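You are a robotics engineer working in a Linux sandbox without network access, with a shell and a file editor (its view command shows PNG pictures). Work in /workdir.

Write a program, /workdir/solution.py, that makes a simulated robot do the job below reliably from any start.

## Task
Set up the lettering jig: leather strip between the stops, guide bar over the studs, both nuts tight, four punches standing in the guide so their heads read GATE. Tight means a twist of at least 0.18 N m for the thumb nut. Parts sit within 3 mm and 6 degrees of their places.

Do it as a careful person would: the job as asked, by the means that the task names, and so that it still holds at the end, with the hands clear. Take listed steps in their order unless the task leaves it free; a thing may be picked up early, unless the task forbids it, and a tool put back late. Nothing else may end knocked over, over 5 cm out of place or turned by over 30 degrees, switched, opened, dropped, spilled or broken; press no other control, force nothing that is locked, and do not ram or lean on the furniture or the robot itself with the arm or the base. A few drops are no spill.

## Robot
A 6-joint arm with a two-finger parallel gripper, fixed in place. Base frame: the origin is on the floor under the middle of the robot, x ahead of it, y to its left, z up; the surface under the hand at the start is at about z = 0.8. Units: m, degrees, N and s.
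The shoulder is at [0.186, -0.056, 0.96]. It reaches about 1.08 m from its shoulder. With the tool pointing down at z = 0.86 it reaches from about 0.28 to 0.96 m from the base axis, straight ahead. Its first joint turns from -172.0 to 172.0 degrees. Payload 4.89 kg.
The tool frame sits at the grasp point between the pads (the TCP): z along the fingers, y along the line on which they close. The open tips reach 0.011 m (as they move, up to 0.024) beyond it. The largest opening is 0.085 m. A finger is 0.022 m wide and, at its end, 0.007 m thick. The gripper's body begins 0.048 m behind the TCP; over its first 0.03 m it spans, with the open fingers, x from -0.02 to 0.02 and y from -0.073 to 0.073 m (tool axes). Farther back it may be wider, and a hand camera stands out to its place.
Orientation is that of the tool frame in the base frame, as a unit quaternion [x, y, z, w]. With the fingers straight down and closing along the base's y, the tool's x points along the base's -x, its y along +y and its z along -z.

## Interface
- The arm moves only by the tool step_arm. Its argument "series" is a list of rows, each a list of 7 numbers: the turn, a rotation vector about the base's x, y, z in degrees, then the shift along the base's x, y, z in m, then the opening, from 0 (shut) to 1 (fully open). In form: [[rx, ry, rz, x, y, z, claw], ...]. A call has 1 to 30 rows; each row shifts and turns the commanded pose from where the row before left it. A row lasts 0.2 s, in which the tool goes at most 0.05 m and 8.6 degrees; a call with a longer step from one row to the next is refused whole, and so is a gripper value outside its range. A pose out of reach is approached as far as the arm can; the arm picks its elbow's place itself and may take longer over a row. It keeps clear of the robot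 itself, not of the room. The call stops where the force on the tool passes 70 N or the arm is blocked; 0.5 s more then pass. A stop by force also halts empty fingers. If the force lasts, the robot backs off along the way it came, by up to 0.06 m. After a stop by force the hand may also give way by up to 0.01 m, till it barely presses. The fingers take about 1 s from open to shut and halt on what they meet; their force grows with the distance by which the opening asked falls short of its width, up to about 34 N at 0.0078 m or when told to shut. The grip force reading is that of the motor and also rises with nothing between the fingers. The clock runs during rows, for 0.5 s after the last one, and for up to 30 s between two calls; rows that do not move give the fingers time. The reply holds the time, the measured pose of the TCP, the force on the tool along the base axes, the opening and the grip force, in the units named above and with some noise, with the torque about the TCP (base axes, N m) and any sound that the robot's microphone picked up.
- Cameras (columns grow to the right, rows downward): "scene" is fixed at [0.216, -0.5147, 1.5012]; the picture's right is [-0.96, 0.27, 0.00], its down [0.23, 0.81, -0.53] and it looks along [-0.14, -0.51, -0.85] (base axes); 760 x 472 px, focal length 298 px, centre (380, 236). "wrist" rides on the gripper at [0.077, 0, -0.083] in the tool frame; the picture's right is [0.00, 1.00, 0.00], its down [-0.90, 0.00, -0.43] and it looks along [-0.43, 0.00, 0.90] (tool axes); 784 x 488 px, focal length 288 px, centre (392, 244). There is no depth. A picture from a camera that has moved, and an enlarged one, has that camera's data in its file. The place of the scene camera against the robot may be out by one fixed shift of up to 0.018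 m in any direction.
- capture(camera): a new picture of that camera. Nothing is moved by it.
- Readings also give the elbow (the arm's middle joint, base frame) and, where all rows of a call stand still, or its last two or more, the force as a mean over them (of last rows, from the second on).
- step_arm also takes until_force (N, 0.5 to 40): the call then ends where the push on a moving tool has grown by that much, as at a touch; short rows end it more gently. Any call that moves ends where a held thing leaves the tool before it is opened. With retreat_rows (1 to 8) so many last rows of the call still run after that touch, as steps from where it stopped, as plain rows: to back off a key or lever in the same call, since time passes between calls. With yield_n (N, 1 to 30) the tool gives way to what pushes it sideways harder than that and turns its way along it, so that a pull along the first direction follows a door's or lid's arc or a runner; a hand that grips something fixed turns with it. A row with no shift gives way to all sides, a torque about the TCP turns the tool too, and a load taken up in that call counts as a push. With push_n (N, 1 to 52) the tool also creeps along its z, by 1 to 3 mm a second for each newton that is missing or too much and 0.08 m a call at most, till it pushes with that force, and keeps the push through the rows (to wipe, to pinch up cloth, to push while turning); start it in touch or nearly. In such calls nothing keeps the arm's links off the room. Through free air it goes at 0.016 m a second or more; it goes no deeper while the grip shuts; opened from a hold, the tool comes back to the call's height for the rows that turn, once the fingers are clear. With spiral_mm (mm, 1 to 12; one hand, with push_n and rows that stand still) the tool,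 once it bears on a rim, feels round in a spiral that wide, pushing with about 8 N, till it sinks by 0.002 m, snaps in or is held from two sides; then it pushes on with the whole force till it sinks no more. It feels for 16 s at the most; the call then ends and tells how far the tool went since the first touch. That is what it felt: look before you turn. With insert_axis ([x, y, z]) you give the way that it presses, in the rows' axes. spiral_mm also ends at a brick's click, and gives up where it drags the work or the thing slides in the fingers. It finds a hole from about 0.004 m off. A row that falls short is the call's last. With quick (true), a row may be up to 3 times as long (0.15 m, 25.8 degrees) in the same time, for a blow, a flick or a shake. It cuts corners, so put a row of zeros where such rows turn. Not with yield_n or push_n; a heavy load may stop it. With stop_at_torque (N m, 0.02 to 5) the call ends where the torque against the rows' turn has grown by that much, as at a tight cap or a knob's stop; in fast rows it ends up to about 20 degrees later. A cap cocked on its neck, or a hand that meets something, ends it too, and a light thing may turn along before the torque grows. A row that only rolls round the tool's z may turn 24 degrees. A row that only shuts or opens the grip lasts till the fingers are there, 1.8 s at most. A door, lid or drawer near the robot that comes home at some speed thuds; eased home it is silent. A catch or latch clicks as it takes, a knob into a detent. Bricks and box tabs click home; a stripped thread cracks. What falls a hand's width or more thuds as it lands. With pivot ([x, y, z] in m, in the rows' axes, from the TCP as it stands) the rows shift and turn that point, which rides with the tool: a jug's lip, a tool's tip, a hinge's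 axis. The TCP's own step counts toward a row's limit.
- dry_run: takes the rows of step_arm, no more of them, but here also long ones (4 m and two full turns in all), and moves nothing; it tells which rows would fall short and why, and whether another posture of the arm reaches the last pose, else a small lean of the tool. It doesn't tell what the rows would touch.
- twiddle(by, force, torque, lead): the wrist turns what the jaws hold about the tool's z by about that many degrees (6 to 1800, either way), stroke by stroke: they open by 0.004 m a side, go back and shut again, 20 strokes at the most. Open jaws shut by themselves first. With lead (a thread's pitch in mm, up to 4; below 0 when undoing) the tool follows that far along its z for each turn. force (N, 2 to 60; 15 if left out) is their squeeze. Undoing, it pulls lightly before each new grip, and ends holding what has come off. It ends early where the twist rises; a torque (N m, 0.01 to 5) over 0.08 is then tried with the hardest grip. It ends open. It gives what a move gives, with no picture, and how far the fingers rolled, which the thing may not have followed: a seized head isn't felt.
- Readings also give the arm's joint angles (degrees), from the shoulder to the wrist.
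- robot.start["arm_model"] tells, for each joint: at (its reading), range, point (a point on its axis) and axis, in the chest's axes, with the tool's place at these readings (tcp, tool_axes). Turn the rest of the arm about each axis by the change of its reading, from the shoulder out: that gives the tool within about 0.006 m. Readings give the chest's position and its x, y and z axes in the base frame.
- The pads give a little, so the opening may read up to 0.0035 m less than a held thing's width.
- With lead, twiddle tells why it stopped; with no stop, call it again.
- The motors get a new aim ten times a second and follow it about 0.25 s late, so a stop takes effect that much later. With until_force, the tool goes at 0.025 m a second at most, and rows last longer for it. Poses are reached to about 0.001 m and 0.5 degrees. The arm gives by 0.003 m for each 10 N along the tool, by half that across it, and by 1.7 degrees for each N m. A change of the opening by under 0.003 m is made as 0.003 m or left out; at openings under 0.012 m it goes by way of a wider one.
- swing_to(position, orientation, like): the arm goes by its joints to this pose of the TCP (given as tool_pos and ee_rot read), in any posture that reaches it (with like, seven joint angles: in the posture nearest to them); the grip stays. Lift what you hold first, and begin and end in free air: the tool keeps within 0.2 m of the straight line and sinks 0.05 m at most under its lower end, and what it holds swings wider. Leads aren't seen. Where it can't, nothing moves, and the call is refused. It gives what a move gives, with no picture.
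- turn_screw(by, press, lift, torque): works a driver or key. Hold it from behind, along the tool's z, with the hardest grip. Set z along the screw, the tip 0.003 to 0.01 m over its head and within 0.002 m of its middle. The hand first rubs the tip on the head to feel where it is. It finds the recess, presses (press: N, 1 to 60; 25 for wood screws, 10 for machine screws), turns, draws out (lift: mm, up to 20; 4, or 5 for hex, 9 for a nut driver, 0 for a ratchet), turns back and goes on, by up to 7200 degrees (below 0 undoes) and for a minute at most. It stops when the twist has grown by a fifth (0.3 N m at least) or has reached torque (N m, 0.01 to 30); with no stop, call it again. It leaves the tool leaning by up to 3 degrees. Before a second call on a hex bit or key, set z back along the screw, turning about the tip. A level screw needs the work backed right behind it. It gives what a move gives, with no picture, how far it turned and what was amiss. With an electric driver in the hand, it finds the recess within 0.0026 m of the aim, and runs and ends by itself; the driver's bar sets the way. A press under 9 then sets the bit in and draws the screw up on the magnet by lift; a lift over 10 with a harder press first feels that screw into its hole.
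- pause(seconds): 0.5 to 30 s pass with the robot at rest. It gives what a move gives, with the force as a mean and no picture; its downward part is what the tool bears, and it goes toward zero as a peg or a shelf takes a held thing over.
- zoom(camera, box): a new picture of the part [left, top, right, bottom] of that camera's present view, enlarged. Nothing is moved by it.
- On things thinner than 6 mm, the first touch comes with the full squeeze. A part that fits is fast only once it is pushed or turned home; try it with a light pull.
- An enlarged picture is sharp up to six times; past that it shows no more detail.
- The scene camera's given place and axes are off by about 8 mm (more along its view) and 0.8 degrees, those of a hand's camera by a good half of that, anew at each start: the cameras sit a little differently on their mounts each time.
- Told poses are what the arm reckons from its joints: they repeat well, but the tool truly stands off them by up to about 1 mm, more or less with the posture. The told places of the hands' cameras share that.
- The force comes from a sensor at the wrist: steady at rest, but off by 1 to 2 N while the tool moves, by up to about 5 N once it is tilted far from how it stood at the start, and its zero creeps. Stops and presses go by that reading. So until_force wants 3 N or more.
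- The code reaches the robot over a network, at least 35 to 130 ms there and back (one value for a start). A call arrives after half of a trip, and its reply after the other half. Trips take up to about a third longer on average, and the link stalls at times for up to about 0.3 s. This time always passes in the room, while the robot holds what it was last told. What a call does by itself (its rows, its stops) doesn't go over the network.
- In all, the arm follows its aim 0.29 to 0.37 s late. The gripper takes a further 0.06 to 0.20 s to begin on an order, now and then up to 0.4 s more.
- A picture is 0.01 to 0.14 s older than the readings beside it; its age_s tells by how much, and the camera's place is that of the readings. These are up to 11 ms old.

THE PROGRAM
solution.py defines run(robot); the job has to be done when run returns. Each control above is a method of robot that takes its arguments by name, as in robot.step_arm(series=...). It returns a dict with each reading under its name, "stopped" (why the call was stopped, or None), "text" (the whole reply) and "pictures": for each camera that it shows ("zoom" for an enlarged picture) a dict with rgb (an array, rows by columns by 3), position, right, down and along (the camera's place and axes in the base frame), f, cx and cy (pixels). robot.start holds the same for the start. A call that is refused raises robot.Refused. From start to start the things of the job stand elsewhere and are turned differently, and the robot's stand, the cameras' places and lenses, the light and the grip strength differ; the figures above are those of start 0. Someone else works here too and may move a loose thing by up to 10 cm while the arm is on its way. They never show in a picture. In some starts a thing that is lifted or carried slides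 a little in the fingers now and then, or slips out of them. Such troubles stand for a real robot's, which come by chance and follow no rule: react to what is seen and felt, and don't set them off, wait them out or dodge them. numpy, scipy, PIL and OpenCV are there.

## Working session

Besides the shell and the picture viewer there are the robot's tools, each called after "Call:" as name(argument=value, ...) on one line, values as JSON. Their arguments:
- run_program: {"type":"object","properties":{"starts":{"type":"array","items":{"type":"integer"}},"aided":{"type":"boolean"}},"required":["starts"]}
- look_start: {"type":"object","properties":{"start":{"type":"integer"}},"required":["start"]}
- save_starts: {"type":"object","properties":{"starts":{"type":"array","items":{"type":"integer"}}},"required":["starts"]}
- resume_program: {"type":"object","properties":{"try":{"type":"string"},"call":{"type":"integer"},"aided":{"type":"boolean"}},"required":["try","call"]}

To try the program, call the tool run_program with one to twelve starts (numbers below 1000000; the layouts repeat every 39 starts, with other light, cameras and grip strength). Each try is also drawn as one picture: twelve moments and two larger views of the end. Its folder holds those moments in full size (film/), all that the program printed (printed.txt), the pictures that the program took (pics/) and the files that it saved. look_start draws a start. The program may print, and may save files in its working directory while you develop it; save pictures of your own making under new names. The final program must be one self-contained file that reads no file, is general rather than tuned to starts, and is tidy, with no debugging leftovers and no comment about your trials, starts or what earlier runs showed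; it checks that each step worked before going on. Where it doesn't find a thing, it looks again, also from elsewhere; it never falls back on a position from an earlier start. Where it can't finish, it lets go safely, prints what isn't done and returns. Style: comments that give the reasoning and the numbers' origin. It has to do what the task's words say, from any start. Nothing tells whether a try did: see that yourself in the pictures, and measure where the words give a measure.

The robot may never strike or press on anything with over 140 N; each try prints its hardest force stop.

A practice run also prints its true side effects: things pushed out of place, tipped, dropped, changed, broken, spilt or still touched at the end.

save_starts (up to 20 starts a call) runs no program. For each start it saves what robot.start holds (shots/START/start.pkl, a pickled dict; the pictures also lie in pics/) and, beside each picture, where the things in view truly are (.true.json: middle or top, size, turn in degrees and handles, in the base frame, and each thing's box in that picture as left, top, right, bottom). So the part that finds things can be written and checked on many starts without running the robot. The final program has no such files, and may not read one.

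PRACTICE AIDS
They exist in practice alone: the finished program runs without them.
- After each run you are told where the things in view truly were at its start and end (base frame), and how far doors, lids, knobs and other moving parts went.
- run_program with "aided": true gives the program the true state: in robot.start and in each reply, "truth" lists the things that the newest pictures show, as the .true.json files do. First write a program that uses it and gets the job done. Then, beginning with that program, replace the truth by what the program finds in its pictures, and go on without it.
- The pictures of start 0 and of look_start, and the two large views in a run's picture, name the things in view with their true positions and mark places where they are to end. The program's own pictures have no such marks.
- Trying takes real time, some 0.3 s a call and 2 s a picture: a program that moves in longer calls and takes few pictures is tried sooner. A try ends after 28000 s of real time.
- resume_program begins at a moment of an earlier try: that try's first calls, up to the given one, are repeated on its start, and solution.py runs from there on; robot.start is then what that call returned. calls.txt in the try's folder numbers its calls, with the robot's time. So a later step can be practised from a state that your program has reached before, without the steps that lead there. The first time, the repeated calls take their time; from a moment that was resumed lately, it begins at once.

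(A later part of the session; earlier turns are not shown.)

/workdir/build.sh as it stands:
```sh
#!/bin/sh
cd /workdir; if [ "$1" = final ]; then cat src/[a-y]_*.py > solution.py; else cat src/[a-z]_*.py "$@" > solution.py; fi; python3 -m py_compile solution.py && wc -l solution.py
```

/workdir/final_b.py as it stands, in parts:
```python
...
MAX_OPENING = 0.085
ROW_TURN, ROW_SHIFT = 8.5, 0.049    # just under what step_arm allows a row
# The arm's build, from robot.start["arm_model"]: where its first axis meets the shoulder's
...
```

View /workdir/v/a.png

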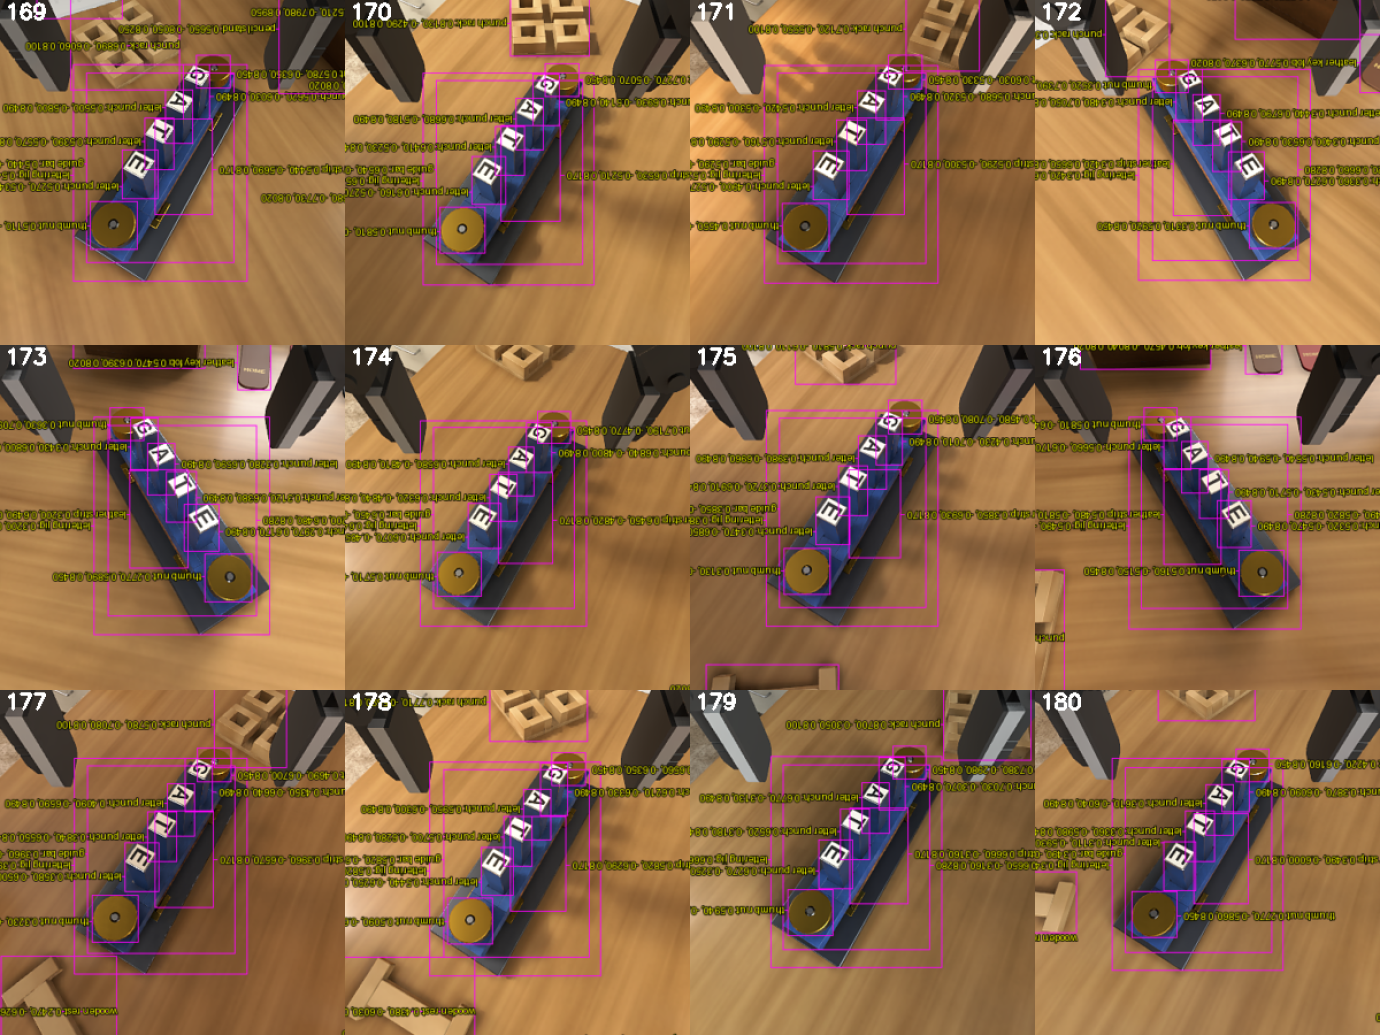

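Call:
run_program(starts=[181,182,183,184,185,186,187,188,189,190,191,192])

```text
start 181: the program ran to its end; ended at 1045 s after 465 calls; force stops 0; side effects: none; picture: runs/051_start181/film.png
truly, at the start (base frame, m): lettering jig middle [0.497, -0.719, 0.826], turned 168.0 degrees; leather strip middle [0.35, -0.574, 0.812], turned -74.0 degrees; guide bar middle [0.552, -0.592, 0.809], turned 159.0 degrees; letter punch middle [0.674, -0.643, 0.835], turned 153.0 degrees; letter punch middle [0.695, -0.6, 0.835], turned 153.0 degrees; letter punch middle [0.716, -0.664, 0.835], turned 153.0 degrees; letter punch middle [0.738, -0.622, 0.835], turned 153.0 degrees; thumb nut middle [0.329, -0.807, 0.808], turned -15.0 degrees; thumb nut middle [0.42, -0.603, 0.808], turned -71.0 degrees; wooden rest middle [0.357, -0.582, 0.805], turned -102.0 degrees; badge blank middle [0.097, -0.772, 0.803], turned 168.0 degrees; badge blank middle [0.165, -0.787, 0.803], turned 168.0 degrees
truly, at the end (base frame, m): lettering jig middle [0.497, -0.719, 0.826], turned 168.0 degrees; leather strip middle [0.496, -0.72, 0.817], turned -12.0 degrees; guide bar middle [0.497, -0.72, 0.828], turned 168.0 degrees; letter punch middle [0.535, -0.728, 0.849], turned 168.0 degrees; letter punch middle [0.509, -0.722, 0.849], turned 168.0 degrees; letter punch middle [0.484, -0.717, 0.849], turned 168.0 degrees; letter punch middle [0.459, -0.711, 0.849], turned 168.0 degrees; thumb nut middle [0.569, -0.734, 0.845], turned -7.0 degrees; thumb nut middle [0.424, -0.703, 0.845], turned -103.0 degrees; pencil middle [0.501, -0.96, 0.895], turned -12.0 degrees; wooden rest middle [0.34, -0.573, 0.805], turned -130.0 degrees; pencil middle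 [0.545, -0.97, 0.895], turned -12.0 degrees; leather key fob middle [0.409, -0.941, 0.802], turned 168.0 degrees; punch rack middle [0.706, -0.632, 0.81], turned 153.0 degrees; leather key fob middle [0.35, -0.928, 0.802], turned 168.0 degrees; pencil middle [0.589, -0.979, 0.895], turned -12.0 degrees
trouble: a part slipped out of the fingers

start 182: the program ran to its end; ended at 232 s after 139 calls; force stops 0; side effects: none; picture: runs/051_start182/film.png
truly, at the start (base frame, m): lettering jig middle [0.622, -0.494, 0.826], turned -177.0 degrees; leather strip middle [0.47, -0.378, 0.812], turned -87.0 degrees; guide bar middle [0.641, -0.354, 0.809], turned -157.0 degrees; letter punch middle [0.796, -0.403, 0.835], turned -179.0 degrees; letter punch middle [0.796, -0.355, 0.835], turned -179.0 degrees; letter punch middle [0.844, -0.402, 0.835], turned -179.0 degrees; letter punch middle [0.844, -0.354, 0.835], turned -179.0 degrees; thumb nut middle [0.481, -0.61, 0.808], turned -29.0 degrees; thumb nut middle [0.372, -0.416, 0.808], turned -18.0 degrees; wooden rest middle [0.47, -0.378, 0.805], turned -87.0 degrees; badge blank middle [0.389, -0.641, 0.803], turned -177.0 degrees; badge blank middle [0.319, -0.645, 0.803], turned -177.0 degrees; badge blank middle [0.249, -0.648, 0.803], turned -177.0 degrees; leather key fob middle [0.474, -0.737, 0.802], turned -177.0 degrees; leather key fob middle [0.534, -0.734, 0.802], turned -177.0 degrees; pencil middle [0.689, -0.726, 0.895], turned 3.0 degrees
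truly, at the end (base frame, m): lettering jig middle [0.622, -0.494, 0.826], turned -177.0 degrees; leather strip middle [0.536, -0.404, 0.802], turned -55.0 degrees; guide bar middle [0.641, -0.354, 0.809], turned -157.0 degrees; letter punch middle [0.796, -0.403, 0.835], turned -179.0 degrees; letter punch middle [0.796, -0.355, 0.835], turned -179.0 degrees; letter punch middle [0.844, -0.402, 0.835], turned -179.0 degrees; letter punch middle [0.844, -0.354, 0.835], turned -179.0 degrees; thumb nut middle [0.481, -0.61, 0.808], turned -29.0 degrees; thumb nut middle [0.372, -0.416, 0.808], turned -18.0 degrees; wooden rest middle [0.471, -0.378, 0.805], turned -87.0 degrees; badge blank middle [0.389, -0.641, 0.803], turned -177.0 degrees; punch rack middle [0.82, -0.379, 0.81], turned -179.0 degrees; badge blank middle [0.319, -0.645, 0.803], turned -177.0 degrees; leather key fob middle [0.534, -0.734, 0.802], turned -177.0 degrees; leather key fob middle [0.474, -0.737, 0.802], turned -177.0 degrees; pencil middle [0.689, -0.726, 0.895], turned 3.0 degrees
trouble: a part slipped out of the fingers
trouble: the fingers met something on the way down
trouble: the fingers met something on the way down
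trouble: the fingers met something on the way down
trouble: the fingers met something on the way down
trouble: the fingers met something on the way down
trouble: the fingers met something on the way down
not done: leather strip between the stops; guide bar over the studs; both nuts tight; punches in the guide, reading GATE

start 183: the program ran to its end; ended at 1071 s after 479 calls; force stops 0; side effects: none; picture: runs/051_start183/film.png
truly, at the start (base frame, m): lettering jig middle [0.582, -0.516, 0.826], turned -173.0 degrees; leather strip middle [0.344, -0.566, 0.812], turned -68.0 degrees; guide bar middle [0.604, -0.393, 0.809], turned 146.0 degrees; letter punch middle [0.747, -0.406, 0.835], turned -171.0 degrees; letter punch middle [0.739, -0.359, 0.835], turned -171.0 degrees; letter punch middle [0.794, -0.399, 0.835], turned -171.0 degrees; letter punch middle [0.787, -0.351, 0.835], turned -171.0 degrees; thumb nut middle [0.411, -0.522, 0.808], turned -27.0 degrees; thumb nut middle [0.462, -0.661, 0.808], turned 30.0 degrees; wooden rest middle [0.344, -0.566, 0.805], turned -68.0 degrees; badge blank middle [0.362, -0.68, 0.803], turned -173.0 degrees; badge blank middle [0.292, -0.689, 0.803], turned -173.0 degrees; badge blank middle [0.223, -0.698, 0.803], turned -173.0 degrees; leather key fob middle [0.454, -0.769, 0.802], turned -173.0 degrees
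truly, at the end (base frame, m): lettering jig middle [0.582, -0.515, 0.826], turned -173.0 degrees; leather strip middle [0.583, -0.515, 0.817], turned 7.0 degrees; guide bar middle [0.582, -0.515, 0.828], turned -173.0 degrees; letter punch middle [0.622, -0.511, 0.849], turned -173.0 degrees; letter punch middle [0.595, -0.514, 0.849], turned -173.0 degrees; letter punch middle [0.57, -0.517, 0.849], turned -173.0 degrees; letter punch middle [0.544, -0.52, 0.849], turned -173.0 degrees; thumb nut middle [0.509, -0.525, 0.845], turned -51.0 degrees; thumb nut middle [0.655, -0.506, 0.845], turned 0.0 degrees; pencil middle [0.667, -0.742, 0.895], turned 7.0 degrees; pencil middle [0.712, -0.736, 0.895], turned 7.0 degrees; wooden rest middle [0.344, -0.566, 0.805], turned -68.0 degrees; leather key fob middle [0.573, -0.754, 0.802], turned -173.0 degrees; punch rack middle [0.767, -0.379, 0.81], turned -171.0 degrees; pencil middle [0.756, -0.73, 0.895], turned 7.0 degrees; pencil stand middle [0.712, -0.736, 0.825], turned -173.0 degrees
trouble: a part slipped out of the fingers
trouble: a part slipped out of the fingers

start 184: the program ran to its end; ended at 976 s after 424 calls; force stops 0; side effects: none; picture: runs/051_start184/film.png
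truly, at the start (base frame, m): lettering jig middle [0.763, -0.427, 0.826], turned -165.0 degrees; leather strip middle [0.567, -0.347, 0.812], turned -52.0 degrees; guide bar middle [0.7, -0.298, 0.809], turned -146.0 degrees; letter punch middle [0.883, -0.301, 0.835], turned -179.0 degrees; letter punch middle [0.883, -0.253, 0.835], turned -179.0 degrees; letter punch middle [0.931, -0.301, 0.835], turned -179.0 degrees; letter punch middle [0.931, -0.253, 0.835], turned -179.0 degrees; thumb nut middle [0.664, -0.596, 0.808], turned -22.0 degrees; thumb nut middle [0.554, -0.47, 0.808], turned 8.0 degrees; wooden rest middle [0.567, -0.347, 0.805], turned -52.0 degrees; badge blank middle [0.43, -0.654, 0.803], turned -165.0 degrees; booklet middle [0.32, -0.704, 0.802], turned -165.0 degrees; badge blank middle [0.498, -0.636, 0.803], turned -165.0 degrees
truly, at the end (base frame, m): lettering jig middle [0.763, -0.427, 0.826], turned -165.0 degrees; leather strip middle [0.763, -0.427, 0.817], turned 15.0 degrees; guide bar middle [0.763, -0.427, 0.828], turned -165.0 degrees; letter punch middle [0.801, -0.417, 0.849], turned -165.0 degrees; letter punch middle [0.776, -0.425, 0.849], turned -165.0 degrees; letter punch middle [0.751, -0.43, 0.849], turned -165.0 degrees; letter punch middle [0.725, -0.438, 0.849], turned -165.0 degrees; thumb nut middle [0.835, -0.408, 0.845], turned -55.0 degrees; thumb nut middle [0.692, -0.446, 0.845], turned -14.0 degrees; pencil middle [0.877, -0.64, 0.895], turned 15.0 degrees; wooden rest middle [0.567, -0.347, 0.805], turned -52.0 degrees; pencil middle [0.92, -0.628, 0.895], turned 15.0 degrees; punch rack middle [0.907, -0.277, 0.81], turned -179.0 degrees; leather key fob middle [0.785, -0.664, 0.802], turned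 -165.0 degrees; pencil middle [0.964, -0.617, 0.895], turned 15.0 degrees; pencil stand middle [0.92, -0.628, 0.825], turned -165.0 degrees
trouble: a part slipped out of the fingers

start 185: the program ran to its end; ended at 961 s after 427 calls; force stops 0; side effects: none; picture: runs/051_start185/film.png
truly, at the start (base frame, m): lettering jig middle [0.386, -0.705, 0.826], turned 165.0 degrees; leather strip middle [0.2, -0.596, 0.812], turned -139.0 degrees; guide bar middle [0.417, -0.561, 0.809], turned 152.0 degrees; letter punch middle [0.57, -0.726, 0.835], turned 158.0 degrees; letter punch middle [0.588, -0.681, 0.835], turned 158.0 degrees; letter punch middle [0.615, -0.744, 0.835], turned 158.0 degrees; letter punch middle [0.633, -0.7, 0.835], turned 158.0 degrees; thumb nut middle [0.281, -0.798, 0.808], turned 6.0 degrees; thumb nut middle [0.186, -0.801, 0.808], turned 20.0 degrees; wooden rest middle [0.2, -0.596, 0.805], turned -139.0 degrees
truly, at the end (base frame, m): lettering jig middle [0.386, -0.704, 0.826], turned 165.0 degrees; leather strip middle [0.385, -0.705, 0.817], turned -15.0 degrees; guide bar middle [0.386, -0.705, 0.828], turned 165.0 degrees; letter punch middle [0.424, -0.716, 0.849], turned 165.0 degrees; letter punch middle [0.399, -0.708, 0.849], turned 165.0 degrees; letter punch middle [0.374, -0.702, 0.849], turned 165.0 degrees; letter punch middle [0.349, -0.696, 0.849], turned 165.0 degrees; thumb nut middle [0.457, -0.723, 0.845], turned -46.0 degrees; thumb nut middle [0.314, -0.685, 0.845], turned -26.0 degrees; wooden rest middle [0.2, -0.596, 0.805], turned -139.0 degrees; pencil middle [0.422, -0.957, 0.895], turned -15.0 degrees; punch rack middle [0.602, -0.713, 0.81], turned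 158.0 degrees; leather key fob middle [0.287, -0.922, 0.802], turned 165.0 degrees; pencil middle [0.466, -0.969, 0.895], turned -15.0 degrees; pencil stand middle [0.422, -0.957, 0.825], turned 165.0 degrees; leather key fob middle [0.229, -0.906, 0.802], turned 165.0 degrees

start 186: the program ran to its end; ended at 963 s after 412 calls; force stops 0; side effects: none; picture: runs/051_start186/film.png
truly, at the start (base frame, m): lettering jig middle [0.511, -0.637, 0.826], turned 168.0 degrees; leather strip middle [0.423, -0.502, 0.812], turned -84.0 degrees; guide bar middle [0.575, -0.523, 0.809], turned 122.0 degrees; letter punch middle [0.681, -0.61, 0.835], turned 150.0 degrees; letter punch middle [0.705, -0.568, 0.835], turned 150.0 degrees; letter punch middle [0.722, -0.634, 0.835], turned 150.0 degrees; letter punch middle [0.746, -0.592, 0.835], turned 150.0 degrees; thumb nut middle [0.48, -0.703, 0.808], turned -23.0 degrees; thumb nut middle [0.302, -0.522, 0.808], turned 133.0 degrees
truly, at the end (base frame, m): lettering jig middle [0.511, -0.637, 0.826], turned 168.0 degrees; leather strip middle [0.511, -0.637, 0.817], turned -12.0 degrees; guide bar middle [0.511, -0.638, 0.828], turned 168.0 degrees; letter punch middle [0.549, -0.646, 0.849], turned 168.0 degrees; letter punch middle [0.524, -0.64, 0.849], turned 168.0 degrees; letter punch middle [0.498, -0.635, 0.849], turned 168.0 degrees; letter punch middle [0.473, -0.63, 0.849], turned 168.0 degrees; thumb nut middle [0.439, -0.622, 0.845], turned -47.0 degrees; thumb nut middle [0.584, -0.652, 0.845], turned 87.0 degrees; wooden rest middle [0.423, -0.502, 0.805], turned -84.0 degrees; pencil middle [0.517, -0.878, 0.895], turned -12.0 degrees; pencil middle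 [0.561, -0.888, 0.895], turned -12.0 degrees; punch rack middle [0.713, -0.601, 0.81], turned 150.0 degrees; leather key fob middle [0.424, -0.859, 0.802], turned 168.0 degrees; pencil middle [0.605, -0.897, 0.895], turned -12.0 degrees; pencil stand middle [0.561, -0.888, 0.825], turned 168.0 degrees

start 187: the program ran to its end; ended at 1115 s after 467 calls; force stops 0; side effects: none; picture: runs/051_start187/film.png
truly, at the start (base frame, m): lettering jig middle [0.671, -0.517, 0.826], turned 133.0 degrees; leather strip middle [0.491, -0.448, 0.812], turned -53.0 degrees; guide bar middle [0.633, -0.392, 0.809], turned -169.0 degrees; letter punch middle [0.787, -0.419, 0.835], turned 166.0 degrees; letter punch middle [0.799, -0.372, 0.835], turned 166.0 degrees; letter punch middle [0.834, -0.43, 0.835], turned 166.0 degrees; letter punch middle [0.845, -0.383, 0.835], turned 166.0 degrees; thumb nut middle [0.551, -0.613, 0.808], turned -18.0 degrees; thumb nut middle [0.456, -0.561, 0.808], turned 115.0 degrees
truly, at the end (base frame, m): lettering jig middle [0.671, -0.517, 0.826], turned 132.0 degrees; leather strip middle [0.672, -0.517, 0.817], turned -48.0 degrees; guide bar middle [0.671, -0.517, 0.828], turned 132.0 degrees; letter punch middle [0.697, -0.546, 0.849], turned 132.0 degrees; letter punch middle [0.679, -0.527, 0.849], turned 132.0 degrees; letter punch middle [0.663, -0.507, 0.849], turned 132.0 degrees; letter punch middle [0.645, -0.488, 0.849], turned 132.0 degrees; thumb nut middle [0.721, -0.572, 0.845], turned -50.0 degrees; thumb nut middle [0.621, -0.462, 0.845], turned 86.0 degrees; punch rack middle [0.816, -0.401, 0.81], turned 166.0 degrees; wooden rest middle [0.491, -0.448, 0.805], turned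 -53.0 degrees; pencil middle [0.768, -0.72, 0.895], turned 11.0 degrees; pencil middle [0.812, -0.711, 0.895], turned 11.0 degrees; leather key fob middle [0.674, -0.737, 0.802], turned -169.0 degrees; pencil middle [0.856, -0.703, 0.895], turned 11.0 degrees; pencil stand middle [0.812, -0.711, 0.825], turned -169.0 degrees
trouble: it does not go into its place

start 188: the program ran to its end; ended at 1592 s after 713 calls; force stops 0; side effects: none; picture: runs/051_start188/film.png
truly, at the start (base frame, m): lettering jig middle [0.465, -0.471, 0.826], turned 177.0 degrees; leather strip middle [0.319, -0.351, 0.812], turned -99.0 degrees; guide bar middle [0.507, -0.356, 0.809], turned 175.0 degrees; letter punch middle [0.626, -0.47, 0.835], turned 156.0 degrees; letter punch middle [0.645, -0.426, 0.835], turned 156.0 degrees; letter punch middle [0.67, -0.489, 0.835], turned 156.0 degrees; letter punch middle [0.689, -0.445, 0.835], turned 156.0 degrees; thumb nut middle [0.302, -0.556, 0.808], turned -13.0 degrees; thumb nut middle [0.368, -0.61, 0.808], turned 25.0 degrees; wooden rest middle [0.312, -0.363, 0.805], turned -112.0 degrees; punch rack middle [0.658, -0.457, 0.81], turned 156.0 degrees; pencil middle [0.507, -0.709, 0.895], turned -3.0 degrees; badge blank middle [0.218, -0.592, 0.803], turned 177.0 degrees; pencil middle [0.552, -0.711, 0.895], turned -3.0 degrees; leather key fob middle [0.412, -0.703, 0.802], turned 177.0 degrees; leather key fob middle [0.352, -0.7, 0.802], turned 177.0 degrees
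truly, at the end (base frame, m): lettering jig middle [0.465, -0.47, 0.826], turned 177.0 degrees; leather strip middle [0.465, -0.47, 0.817], turned -4.0 degrees; guide bar middle [0.464, -0.471, 0.828], turned 176.0 degrees; letter punch middle [0.503, -0.473, 0.849], turned 176.0 degrees; letter punch middle [0.477, -0.471, 0.849], turned 177.0 degrees; letter punch middle [0.451, -0.47, 0.849], turned 177.0 degrees; letter punch middle [0.425, -0.468, 0.849], turned 177.0 degrees; thumb nut middle [0.539, -0.474, 0.845], turned -42.0 degrees; thumb nut middle [0.391, -0.466, 0.845], turned 49.0 degrees; wooden rest middle [0.312, -0.363, 0.805], turned -112.0 degrees; pencil middle [0.507, -0.709, 0.895], turned -3.0 degrees; punch rack middle [0.658, -0.457, 0.81], turned 156.0 degrees; pencil middle [0.552, -0.711, 0.895], turned -3.0 degrees; leather key fob middle [0.412, -0.703, 0.802], turned 177.0 degrees; leather key fob middle [0.352, -0.7, 0.802], turned 177.0 degrees; pencil stand middle [0.552, -0.711, 0.825], turned 177.0 degrees
trouble: a part slipped out of the fingers
trouble: a part slipped out of the fingers
trouble: the fingers closed to 0 mm
trouble: a part slipped out of the fingers

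start 189: the program ran to its end; ended at 1013 s after 420 calls; force stops 0; side effects: none; picture: runs/051_start189/film.png
truly, at the start (base frame, m): lettering jig middle [0.569, -0.523, 0.826], turned -176.0 degrees; leather strip middle [0.416, -0.419, 0.812], turned -111.0 degrees; guide bar middle [0.631, -0.4, 0.809], turned -152.0 degrees; letter punch middle [0.718, -0.569, 0.835], turned 149.0 degrees; letter punch middle [0.743, -0.528, 0.835], turned 149.0 degrees; letter punch middle [0.76, -0.594, 0.835], turned 149.0 degrees; letter punch middle [0.784, -0.553, 0.835], turned 149.0 degrees; thumb nut middle [0.563, -0.666, 0.808], turned 23.0 degrees; thumb nut middle [0.444, -0.669, 0.808], turned 174.0 degrees; wooden rest middle [0.416, -0.419, 0.805], turned -111.0 degrees; badge blank middle [0.269, -0.679, 0.803], turned -176.0 degrees; badge blank middle [0.339, -0.674, 0.803], turned -176.0 degrees; badge blank middle [0.199, -0.684, 0.803], turned -176.0 degrees; booklet middle [0.081, -0.712, 0.802], turned -176.0 degrees
truly, at the end (base frame, m): lettering jig middle [0.57, -0.523, 0.826], turned -176.0 degrees; leather strip middle [0.57, -0.523, 0.817], turned 4.0 degrees; guide bar middle [0.57, -0.523, 0.828], turned -177.0 degrees; letter punch middle [0.609, -0.521, 0.849], turned -176.0 degrees; letter punch middle [0.583, -0.522, 0.849], turned -177.0 degrees; letter punch middle [0.557, -0.524, 0.849], turned -176.0 degrees; letter punch middle [0.531, -0.525, 0.849], turned -176.0 degrees; thumb nut middle [0.643, -0.518, 0.845], turned -28.0 degrees; thumb nut middle [0.496, -0.528, 0.845], turned 166.0 degrees; wooden rest middle [0.416, -0.419, 0.805], turned -111.0 degrees; punch rack middle [0.751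, -0.561, 0.81], turned 149.0 degrees; pencil middle [0.64, -0.754, 0.895], turned 4.0 degrees; pencil middle [0.685, -0.751, 0.895], turned 4.0 degrees; leather key fob middle [0.545, -0.761, 0.802], turned -176.0 degrees; pencil middle [0.73, -0.748, 0.895], turned 4.0 degrees; pencil stand middle [0.685, -0.751, 0.825], turned -176.0 degrees
truly, parts that move: laminator power switch slides from 0 (shut) to 14 (open) mm: 0 at the start, 0 to 0 on the way, 0 at the end

start 190: the program ran to its end; ended at 1122 s after 499 calls; force stops 0; side effects: none; picture: runs/051_start190/film.png
truly, at the start (base frame, m): lettering jig middle [0.526, 0.443, 0.826], turned -101.0 degrees; leather strip middle [0.382, 0.386, 0.812], turned -12.0 degrees; guide bar middle [0.468, 0.565, 0.809], turned -94.0 degrees; letter punch middle [0.621, 0.561, 0.835], turned -100.0 degrees; letter punch middle [0.574, 0.57, 0.835], turned -100.0 degrees; letter punch middle [0.629, 0.609, 0.835], turned -100.0 degrees; letter punch middle [0.582, 0.617, 0.835], turned -100.0 degrees; thumb nut middle [0.587, 0.305, 0.808], turned -125.0 degrees; thumb nut middle [0.432, 0.232, 0.808], turned 61.0 degrees; wooden rest middle [0.382, 0.386, 0.805], turned -12.0 degrees
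truly, at the end (base frame, m): lettering jig middle [0.53, 0.447, 0.826], turned -97.0 degrees; leather strip middle [0.531, 0.447, 0.817], turned 83.0 degrees; guide bar middle [0.531, 0.446, 0.828], turned 83.0 degrees; letter punch middle [0.535, 0.485, 0.849], turned -97.0 degrees; letter punch middle [0.532, 0.459, 0.849], turned -97.0 degrees; letter punch middle [0.529, 0.433, 0.849], turned -97.0 degrees; letter punch middle [0.526, 0.407, 0.849], turned -97.0 degrees; thumb nut middle [0.521, 0.373, 0.845], turned -159.0 degrees; thumb nut middle [0.539, 0.52, 0.845], turned 27.0 degrees; wooden rest middle [0.382, 0.386, 0.805], turned -12.0 degrees; punch rack middle [0.601, 0.589, 0.81], turned -100.0 degrees; pencil middle [0.767, 0.454, 0.895], turned 79.0 degrees; pencil middle [0.776, 0.498, 0.895], turned 79.0 degrees; leather key fob middle [0.75, 0.36, 0.802], turned -101.0 degrees; pencil middle [0.784, 0.542, 0.895], turned 79.0 degrees; pencil stand middle [0.776, 0.498, 0.825], turned -101.0 degrees
truly, parts that move: laminator power switch slides from 0 (shut) to 14 (open) mm: 0 at the start, 0 to 0 on the way, 0 at the end
trouble: a part slipped out of the fingers
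trouble: it does not go into its place

start 191: the program ran to its end; ended at 1312 s after 625 calls; force stops 0; side effects: none; picture: runs/051_start191/film.png
truly, at the start (base frame, m): lettering jig middle [0.621, -0.52, 0.826], turned -165.0 degrees; leather strip middle [0.436, -0.505, 0.812], turned -83.0 degrees; guide bar middle [0.575, -0.348, 0.809], turned -165.0 degrees; letter punch middle [0.757, -0.465, 0.835], turned 170.0 degrees; letter punch middle [0.765, -0.417, 0.835], turned 170.0 degrees; letter punch middle [0.804, -0.473, 0.835], turned 170.0 degrees; letter punch middle [0.812, -0.425, 0.835], turned 170.0 degrees; thumb nut middle [0.496, -0.622, 0.808], turned -99.0 degrees; thumb nut middle [0.375, -0.543, 0.808], turned -4.0 degrees
truly, at the end (base frame, m): lettering jig middle [0.621, -0.52, 0.826], turned -165.0 degrees; leather strip middle [0.621, -0.519, 0.817], turned 14.0 degrees; guide bar middle [0.621, -0.519, 0.828], turned -165.0 degrees; letter punch middle [0.66, -0.509, 0.849], turned -165.0 degrees; letter punch middle [0.633, -0.515, 0.849], turned -165.0 degrees; letter punch middle [0.609, -0.522, 0.849], turned -165.0 degrees; letter punch middle [0.583, -0.529, 0.849], turned -165.0 degrees; thumb nut middle [0.692, -0.501, 0.845], turned 170.0 degrees; thumb nut middle [0.549, -0.539, 0.845], turned -23.0 degrees; pencil middle [0.72, -0.721, 0.895], turned 11.0 degrees; wooden rest middle [0.436, -0.505, 0.805], turned -83.0 degrees; punch rack middle [0.784, -0.445, 0.81], turned 170.0 degrees; pencil middle [0.764, -0.713, 0.895], turned 11.0 degrees; leather key fob middle [0.627, -0.739, 0.802], turned -169.0 degrees; leather key fob middle [0.568, -0.751, 0.802], turned -169.0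 degrees; pencil middle [0.808, -0.704, 0.895], turned 11.0 degrees
trouble: the E is nowhere to be seen
trouble: the E is nowhere to be seen
trouble: the fingers closed to 0 mm

start 192: the program ran to its end; ended at 986 s after 411 calls; force stops 0; side effects: none; picture: runs/051_start192/film.png
truly, at the start (base frame, m): lettering jig middle [0.645, -0.583, 0.826], turned -178.0 degrees; leather strip middle [0.475, -0.485, 0.812], turned -129.0 degrees; guide bar middle [0.656, -0.489, 0.809], turned 169.0 degrees; letter punch middle [0.787, -0.492, 0.835], turned 179.0 degrees; letter punch middle [0.788, -0.444, 0.835], turned 179.0 degrees; letter punch middle [0.835, -0.493, 0.835], turned 179.0 degrees; letter punch middle [0.836, -0.445, 0.835], turned 179.0 degrees; thumb nut middle [0.529, -0.717, 0.808], turned 22.0 degrees; thumb nut middle [0.441, -0.623, 0.808], turned 16.0 degrees
truly, at the end (base frame, m): lettering jig middle [0.645, -0.583, 0.826], turned -178.0 degrees; leather strip middle [0.644, -0.583, 0.817], turned 2.0 degrees; guide bar middle [0.645, -0.584, 0.828], turned -179.0 degrees; letter punch middle [0.684, -0.582, 0.849], turned -178.0 degrees; letter punch middle [0.658, -0.583, 0.849], turned -178.0 degrees; letter punch middle [0.632, -0.584, 0.849], turned -178.0 degrees; letter punch middle [0.606, -0.585, 0.849], turned -178.0 degrees; thumb nut middle [0.719, -0.581, 0.845], turned -29.0 degrees; thumb nut middle [0.571, -0.585, 0.845], turned -5.0 degrees; wooden rest middle [0.476, -0.484, 0.805], turned -88.0 degrees; pencil middle [0.707, -0.817, 0.895], turned 2.0 degrees; pencil middle [0.752, -0.815, 0.895], turned 2.0 degrees; punch rack middle [0.811, -0.468, 0.81], turned 179.0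 degrees; leather key fob middle [0.612, -0.82, 0.802], turned -178.0 degrees; pencil middle [0.797, -0.814, 0.895], turned 2.0 degrees; pencil stand middle [0.752, -0.815, 0.825], turned -178.0 degrees
```

```bash
cd /workdir && cat pp.py; ls runs/051_start182/pics/*.png | wc -l; ls runs/051_start182/pics/*.png | xargs -n1 basename | tr '\n' ' '; echo; sed -n '40,139p' runs/051_start182/calls.txt | tr '\n' ';' | sed 's/step_arm/s/g; s/ s / /g'
```

```text
from lib import *
import sys,json
def pics(run): return sorted(glob.glob(f'/workdir/runs/{run}/pics/*.png'))
def pview(f,mount=np.eye(4)):
    J=json.load(open(f[:-4]+'.json')); J['rgb']=np.array(Image.open(f).convert('RGB')); return View(J,mount)
if __name__=='__main__':
    P=pics(sys.argv[1]); ims=[]
    for i in map(int,sys.argv[2:]):
        im=np.array(Image.open(P[i]).convert('RGB')); cv2.putText(im,str(i)+' '+os.path.basename(P[i]),(4,24),0,.8,(255,255,0),2); ims.append(im)
    sheet(ims,3,s=0.55)
54
000_scene.png 000_wrist.png 002_wrist.png 003_zoom.png 006_zoom.png 008_zoom.png 011_zoom.png 013_zoom.png 016_wrist.png 017_zoom.png 018_zoom.png 019_zoom.png 020_zoom.png 021_zoom.png 023_zoom.png 024_zoom.png 025_zoom.png 027_wrist.png 030_wrist.png 032_zoom.png 035_zoom.png 037_zoom.png 040_zoom.png 048_zoom.png 056_zoom.png 058_zoom.png 061_zoom.png 064_zoom.png 066_zoom.png 069_wrist.png 071_wrist.png 073_wrist.png 076_zoom.png 078_zoom.png 089_zoom.png 091_zoom.png 093_zoom.png 096_zoom.png 106_zoom.png 108_zoom.png 110_zoom.png 113_zoom.png 123_zoom.png 125_zoom.png 127_zoom.png 129_zoom.png 139_zoom.png 141_zoom.png 143_zoom.png 145_zoom.png 155_zoom.png 157_zoom.png 159_zoom.png 161_zoom.png 
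40 55.9 zoom;41 58.2 s;42 59.7 s;43 61.0 s;44 62.5 s;45 65.6 s;46 65.6 zoom;47 69.0 s;48 69.0 zoom;49 72.3 s;50 72.4 zoom;51 78.3 s;52 78.4 zoom;53 80.9 s;54 81.0 zoom;55 83.7 s;56 83.8 capture;57 85.9 s;58 86.0 capture;59 88.5 s;60 88.6 capture;61 92.2 s;62 92.2 zoom;63 94.7 s;64 94.8 zoom;65 98.4 s;66 100.3 s;67 103.6 s;68 104.7 s;69 106.0 s;70 108.0 s;71 110.1 s;72 110.2 zoom;73 112.7 s;74 112.8 zoom;75 114.8 s;76 114.9 zoom;77 117.4 s;78 117.5 zoom;79 123.0 s;80 124.9 s;81 128.3 s;82 129.3 s;83 130.6 s;84 132.7 s;85 134.8 s;86 134.8 zoom;87 137.3 s;88 137.4 zoom;89 139.4 s;90 139.5 zoom;91 142.0 s;92 142.1 zoom;93 147.5 s;94 149.6 s;95 152.9 s;96 154.0 s;97 155.3 s;98 157.4 s;99 159.4 s;100 159.5 zoom;101 162.0 s;102 162.1 zoom;103 164.1 s;104 164.2 zoom;105 166.7 s;106 166.8 zoom;107 173.3 s;108 175.4 s;109 178.8 s;110 179.9 s;111 181.2 s;112 183.2 s;113 185.3 s;114 185.4 zoom;115 187.9 s;116 188.0 zoom;117 190.0 s;118 190.1 zoom;119 192.6 s;120 192.6 zoom;121 198.4 s;122 200.5 s;123 203.8 s;124 204.9 s;125 206.2 s;126 208.3 s;127 210.4 s;128 210.4 zoom;129 212.9 s;130 213.0 zoom;131 215.0 s;132 215.1 zoom;133 217.6 s;134 217.7 zoom;135 223.9 s;136 226.0 s;137 229.4 s;138 230.5 s;139 231.8 s;
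```

```bash
cd /workdir && python3 pp.py 051_start182 24 27 28 32 33 34 35 36 37
```

```text
(no output)
```

View /workdir/v/a.png

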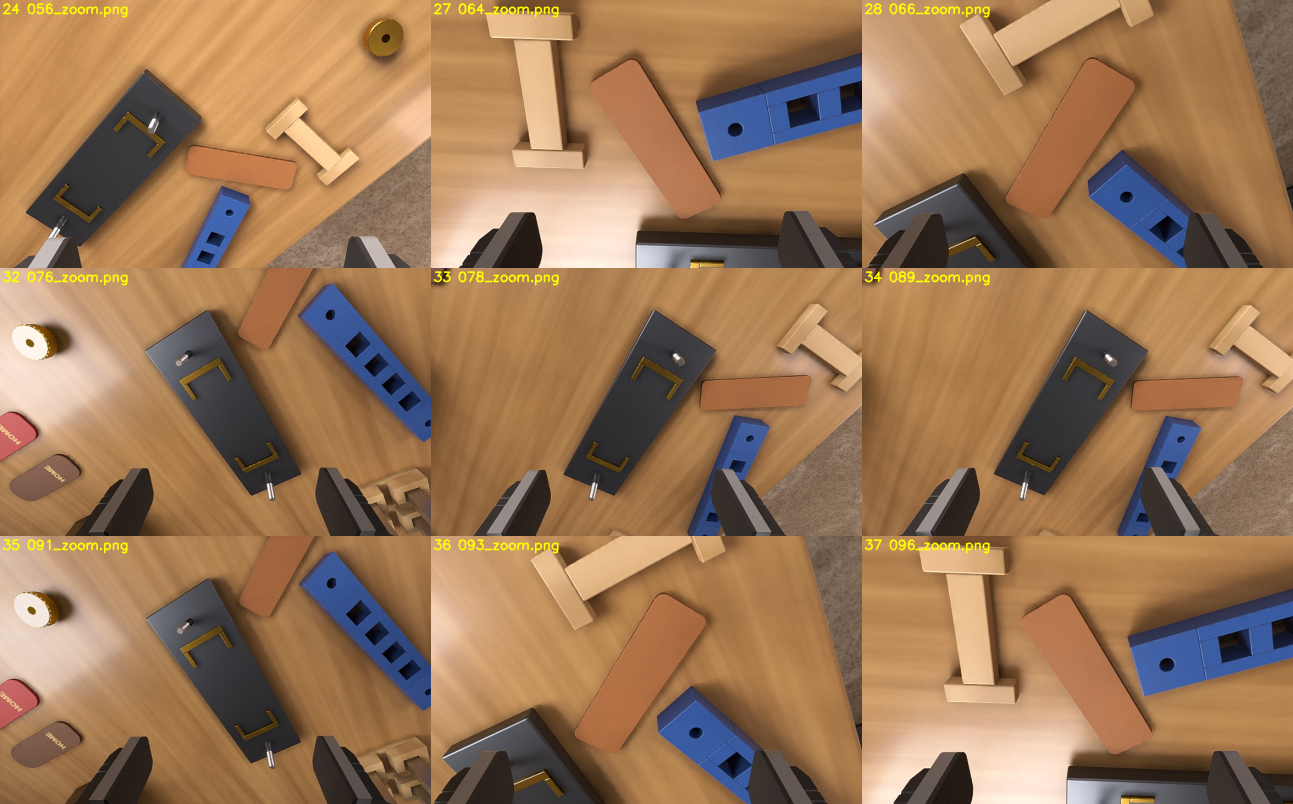

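```bash
cd /workdir && ./build.sh
```

```text
2397 solution.py
```

Call:
run_program(starts=[181,182,187,190,191,188], aided=true)

```text
start 181: the program ran to its end; ended at 1029 s after 468 calls; force stops 0; side effects: none; picture: runs/052_start181/film.png
truly, at the start (base frame, m): lettering jig middle [0.497, -0.719, 0.826], turned 168.0 degrees; leather strip middle [0.35, -0.574, 0.812], turned -74.0 degrees; guide bar middle [0.552, -0.592, 0.809], turned 159.0 degrees; letter punch middle [0.674, -0.643, 0.835], turned 153.0 degrees; letter punch middle [0.695, -0.6, 0.835], turned 153.0 degrees; letter punch middle [0.716, -0.664, 0.835], turned 153.0 degrees; letter punch middle [0.738, -0.622, 0.835], turned 153.0 degrees; thumb nut middle [0.329, -0.807, 0.808], turned -15.0 degrees; thumb nut middle [0.42, -0.603, 0.808], turned -71.0 degrees; wooden rest middle [0.357, -0.582, 0.805], turned -102.0 degrees; badge blank middle [0.097, -0.772, 0.803], turned 168.0 degrees; badge blank middle [0.165, -0.787, 0.803], turned 168.0 degrees
truly, at the end (base frame, m): lettering jig middle [0.497, -0.719, 0.826], turned 168.0 degrees; leather strip middle [0.496, -0.719, 0.817], turned -12.0 degrees; guide bar middle [0.497, -0.719, 0.828], turned 167.0 degrees; letter punch middle [0.535, -0.728, 0.849], turned 167.0 degrees; letter punch middle [0.51, -0.722, 0.849], turned 168.0 degrees; letter punch middle [0.485, -0.717, 0.849], turned 168.0 degrees; letter punch middle [0.459, -0.711, 0.849], turned 168.0 degrees; thumb nut middle [0.569, -0.735, 0.845], turned -30.0 degrees; thumb nut middle [0.424, -0.703, 0.845], turned -103.0 degrees; wooden rest middle [0.357, -0.582, 0.805], turned -102.0 degrees; pencil middle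 [0.501, -0.96, 0.895], turned -12.0 degrees; pencil middle [0.545, -0.97, 0.895], turned -12.0 degrees; leather key fob middle [0.409, -0.941, 0.802], turned 168.0 degrees; punch rack middle [0.706, -0.632, 0.81], turned 153.0 degrees; pencil middle [0.589, -0.979, 0.895], turned -12.0 degrees; pencil stand middle [0.545, -0.97, 0.825], turned 168.0 degrees
trouble: a part slipped out of the fingers

start 182: the program ran to its end; ended at 1241 s after 576 calls; force stops 0; side effects: none; picture: runs/052_start182/film.png
truly, at the start (base frame, m): lettering jig middle [0.622, -0.494, 0.826], turned -177.0 degrees; leather strip middle [0.47, -0.378, 0.812], turned -87.0 degrees; guide bar middle [0.641, -0.354, 0.809], turned -157.0 degrees; letter punch middle [0.796, -0.403, 0.835], turned -179.0 degrees; letter punch middle [0.796, -0.355, 0.835], turned -179.0 degrees; letter punch middle [0.844, -0.402, 0.835], turned -179.0 degrees; letter punch middle [0.844, -0.354, 0.835], turned -179.0 degrees; thumb nut middle [0.481, -0.61, 0.808], turned -29.0 degrees; thumb nut middle [0.372, -0.416, 0.808], turned -18.0 degrees; wooden rest middle [0.47, -0.378, 0.805], turned -87.0 degrees; badge blank middle [0.389, -0.641, 0.803], turned -177.0 degrees; badge blank middle [0.319, -0.645, 0.803], turned -177.0 degrees; badge blank middle [0.249, -0.648, 0.803], turned -177.0 degrees; leather key fob middle [0.474, -0.737, 0.802], turned -177.0 degrees; leather key fob middle [0.534, -0.734, 0.802], turned -177.0 degrees; pencil middle [0.689, -0.726, 0.895], turned 3.0 degrees
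truly, at the end (base frame, m): lettering jig middle [0.623, -0.497, 0.826], turned -176.0 degrees; leather strip middle [0.622, -0.497, 0.817], turned 4.0 degrees; guide bar middle [0.623, -0.497, 0.828], turned -176.0 degrees; letter punch middle [0.662, -0.494, 0.849], turned -176.0 degrees; letter punch middle [0.636, -0.496, 0.849], turned -176.0 degrees; letter punch middle [0.61, -0.499, 0.849], turned -176.0 degrees; letter punch middle [0.584, -0.5, 0.849], turned -176.0 degrees; thumb nut middle [0.696, -0.491, 0.845], turned -57.0 degrees; thumb nut middle [0.549, -0.502, 0.845], turned -26.0 degrees; wooden rest middle [0.47, -0.378, 0.805], turned -87.0 degrees; pencil middle [0.689, -0.726, 0.895], turned 3.0 degrees; pencil middle [0.733, -0.724, 0.895], turned 3.0 degrees; leather key fob middle [0.594, -0.731, 0.802], turned -177.0 degrees; pencil middle [0.778, -0.722, 0.895], turned 3.0 degrees; pencil stand middle [0.734, -0.724, 0.825], turned -177.0 degrees; leather key fob middle [0.534, -0.734, 0.802], turned -177.0 degrees
trouble: a part slipped out of the fingers
trouble: a part slipped out of the fingers
trouble: a part slipped out of the fingers

start 187: the program ran to its end; ended at 1102 s after 479 calls; force stops 0; side effects: none; picture: runs/052_start187/film.png
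truly, at the start (base frame, m): lettering jig middle [0.671, -0.517, 0.826], turned 133.0 degrees; leather strip middle [0.491, -0.448, 0.812], turned -53.0 degrees; guide bar middle [0.633, -0.392, 0.809], turned -169.0 degrees; letter punch middle [0.787, -0.419, 0.835], turned 166.0 degrees; letter punch middle [0.799, -0.372, 0.835], turned 166.0 degrees; letter punch middle [0.834, -0.43, 0.835], turned 166.0 degrees; letter punch middle [0.845, -0.383, 0.835], turned 166.0 degrees; thumb nut middle [0.551, -0.613, 0.808], turned -18.0 degrees; thumb nut middle [0.456, -0.561, 0.808], turned 115.0 degrees
truly, at the end (base frame, m): lettering jig middle [0.671, -0.517, 0.826], turned 132.0 degrees; leather strip middle [0.67, -0.518, 0.817], turned -47.0 degrees; guide bar middle [0.671, -0.518, 0.828], turned 132.0 degrees; letter punch middle [0.697, -0.546, 0.849], turned 132.0 degrees; letter punch middle [0.68, -0.528, 0.849], turned 132.0 degrees; letter punch middle [0.661, -0.509, 0.849], turned 132.0 degrees; letter punch middle [0.644, -0.489, 0.849], turned 132.0 degrees; thumb nut middle [0.721, -0.572, 0.845], turned -50.0 degrees; thumb nut middle [0.621, -0.463, 0.845], turned 80.0 degrees; punch rack middle [0.816, -0.401, 0.81], turned 166.0 degrees; wooden rest middle [0.49, -0.448, 0.805], turned -54.0 degrees; pencil middle [0.768, -0.72, 0.895], turned 11.0 degrees; pencil middle [0.812, -0.711, 0.895], turned 11.0 degrees; leather key fob middle [0.674, -0.737, 0.802], turned -169.0 degrees; pencil middle [0.856, -0.703, 0.895], turned 11.0 degrees; pencil stand middle [0.812, -0.711, 0.825], turned -169.0 degrees
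trouble: a part slipped out of the fingers

start 190: the program ran to its end; ended at 1040 s after 442 calls; force stops 0; side effects: none; picture: runs/052_start190/film.png
truly, at the start (base frame, m): lettering jig middle [0.526, 0.443, 0.826], turned -101.0 degrees; leather strip middle [0.382, 0.386, 0.812], turned -12.0 degrees; guide bar middle [0.468, 0.565, 0.809], turned -94.0 degrees; letter punch middle [0.621, 0.561, 0.835], turned -100.0 degrees; letter punch middle [0.574, 0.57, 0.835], turned -100.0 degrees; letter punch middle [0.629, 0.609, 0.835], turned -100.0 degrees; letter punch middle [0.582, 0.617, 0.835], turned -100.0 degrees; thumb nut middle [0.587, 0.305, 0.808], turned -125.0 degrees; thumb nut middle [0.432, 0.232, 0.808], turned 61.0 degrees; wooden rest middle [0.382, 0.386, 0.805], turned -12.0 degrees
truly, at the end (base frame, m): lettering jig middle [0.526, 0.444, 0.826], turned -101.0 degrees; leather strip middle [0.526, 0.443, 0.817], turned 79.0 degrees; guide bar middle [0.526, 0.443, 0.828], turned -101.0 degrees; letter punch middle [0.533, 0.481, 0.849], turned -101.0 degrees; letter punch middle [0.528, 0.455, 0.849], turned -101.0 degrees; letter punch middle [0.524, 0.431, 0.849], turned -101.0 degrees; letter punch middle [0.519, 0.405, 0.849], turned -101.0 degrees; thumb nut middle [0.512, 0.371, 0.845], turned -153.0 degrees; thumb nut middle [0.539, 0.516, 0.845], turned 25.0 degrees; wooden rest middle [0.382, 0.386, 0.805], turned -12.0 degrees; punch rack middle [0.601, 0.589, 0.81], turned -100.0 degrees; pencil middle [0.767, 0.454, 0.895], turned 79.0 degrees; pencil middle [0.776, 0.498, 0.895], turned 79.0 degrees; leather key fob middle [0.75, 0.36, 0.802], turned -101.0 degrees; pencil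 middle [0.784, 0.542, 0.895], turned 79.0 degrees; pencil stand middle [0.776, 0.498, 0.825], turned -101.0 degrees
truly, parts that move: laminator power switch slides from 0 (shut) to 14 (open) mm: 0 at the start, 0 to 0 on the way, 0 at the end
trouble: a part slipped out of the fingers

start 191: the program ran to its end; ended at 1342 s after 665 calls; force stops 0; side effects: none; picture: runs/052_start191/film.png
truly, at the start (base frame, m): lettering jig middle [0.621, -0.52, 0.826], turned -165.0 degrees; leather strip middle [0.436, -0.505, 0.812], turned -83.0 degrees; guide bar middle [0.575, -0.348, 0.809], turned -165.0 degrees; letter punch middle [0.757, -0.465, 0.835], turned 170.0 degrees; letter punch middle [0.765, -0.417, 0.835], turned 170.0 degrees; letter punch middle [0.804, -0.473, 0.835], turned 170.0 degrees; letter punch middle [0.812, -0.425, 0.835], turned 170.0 degrees; thumb nut middle [0.496, -0.622, 0.808], turned -99.0 degrees; thumb nut middle [0.375, -0.543, 0.808], turned -4.0 degrees
truly, at the end (base frame, m): lettering jig middle [0.621, -0.52, 0.826], turned -165.0 degrees; leather strip middle [0.621, -0.52, 0.817], turned 14.0 degrees; guide bar middle [0.621, -0.52, 0.828], turned -166.0 degrees; letter punch middle [0.659, -0.511, 0.849], turned -166.0 degrees; letter punch middle [0.633, -0.517, 0.849], turned -166.0 degrees; letter punch middle [0.608, -0.523, 0.849], turned -166.0 degrees; letter punch middle [0.583, -0.529, 0.849], turned -166.0 degrees; thumb nut middle [0.692, -0.501, 0.845], turned -153.0 degrees; thumb nut middle [0.549, -0.539, 0.845], turned 35.0 degrees; pencil middle [0.72, -0.721, 0.895], turned 11.0 degrees; wooden rest middle [0.436, -0.503, 0.805], turned -84.0 degrees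; punch rack middle [0.784, -0.445, 0.81], turned 170.0 degrees; pencil middle [0.764, -0.713, 0.895], turned 11.0 degrees; leather key fob middle [0.627, -0.739, 0.802], turned -169.0 degrees; leather key fob middle [0.568, -0.751, 0.802], turned -169.0 degrees; pencil stand middle [0.764, -0.713, 0.825], turned -169.0 degrees
trouble: the E is nowhere to be seen
trouble: a part slipped out of the fingers
trouble: a part slipped out of the fingers
trouble: the fingers met something on the way down
trouble: a part slipped out of the fingers

start 188: the program ran to its end; ended at 1202 s after 533 calls; force stops 0; side effects: none; picture: runs/052_start188/film.png
truly, at the start (base frame, m): lettering jig middle [0.465, -0.471, 0.826], turned 177.0 degrees; leather strip middle [0.319, -0.351, 0.812], turned -99.0 degrees; guide bar middle [0.507, -0.356, 0.809], turned 175.0 degrees; letter punch middle [0.626, -0.47, 0.835], turned 156.0 degrees; letter punch middle [0.645, -0.426, 0.835], turned 156.0 degrees; letter punch middle [0.67, -0.489, 0.835], turned 156.0 degrees; letter punch middle [0.689, -0.445, 0.835], turned 156.0 degrees; thumb nut middle [0.302, -0.556, 0.808], turned -13.0 degrees; thumb nut middle [0.368, -0.61, 0.808], turned 25.0 degrees; wooden rest middle [0.312, -0.363, 0.805], turned -112.0 degrees; punch rack middle [0.658, -0.457, 0.81], turned 156.0 degrees; pencil middle [0.507, -0.709, 0.895], turned -3.0 degrees; badge blank middle [0.218, -0.592, 0.803], turned 177.0 degrees; pencil middle [0.552, -0.711, 0.895], turned -3.0 degrees; leather key fob middle [0.412, -0.703, 0.802], turned 177.0 degrees; leather key fob middle [0.352, -0.7, 0.802], turned 177.0 degrees
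truly, at the end (base frame, m): lettering jig middle [0.465, -0.47, 0.826], turned 177.0 degrees; leather strip middle [0.465, -0.471, 0.817], turned -3.0 degrees; guide bar middle [0.466, -0.471, 0.828], turned 177.0 degrees; letter punch middle [0.504, -0.473, 0.849], turned 177.0 degrees; letter punch middle [0.479, -0.471, 0.849], turned 176.0 degrees; letter punch middle [0.452, -0.47, 0.849], turned 177.0 degrees; letter punch middle [0.427, -0.469, 0.849], turned 177.0 degrees; thumb nut middle [0.391, -0.466, 0.845], turned -44.0 degrees; thumb nut middle [0.539, -0.474, 0.845], turned 32.0 degrees; wooden rest middle [0.311, -0.363, 0.805], turned -112.0 degrees; pencil middle [0.507, -0.709, 0.895], turned -3.0 degrees; punch rack middle [0.658, -0.457, 0.81], turned 156.0 degrees; pencil middle [0.552, -0.711, 0.895], turned -3.0 degrees; leather key fob middle [0.412, -0.703, 0.802], turned 177.0 degrees; pencil middle [0.597, -0.713, 0.895], turned -3.0 degrees; pencil stand middle [0.552, -0.711, 0.825], turned 177.0 degrees
trouble: a part slipped out of the fingers
  return _methods._mean(a, axis=axis, dtype=dtype,
  ret = ret.dtype.type(ret / rcount)
trouble: a part slipped out of the fingers
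```

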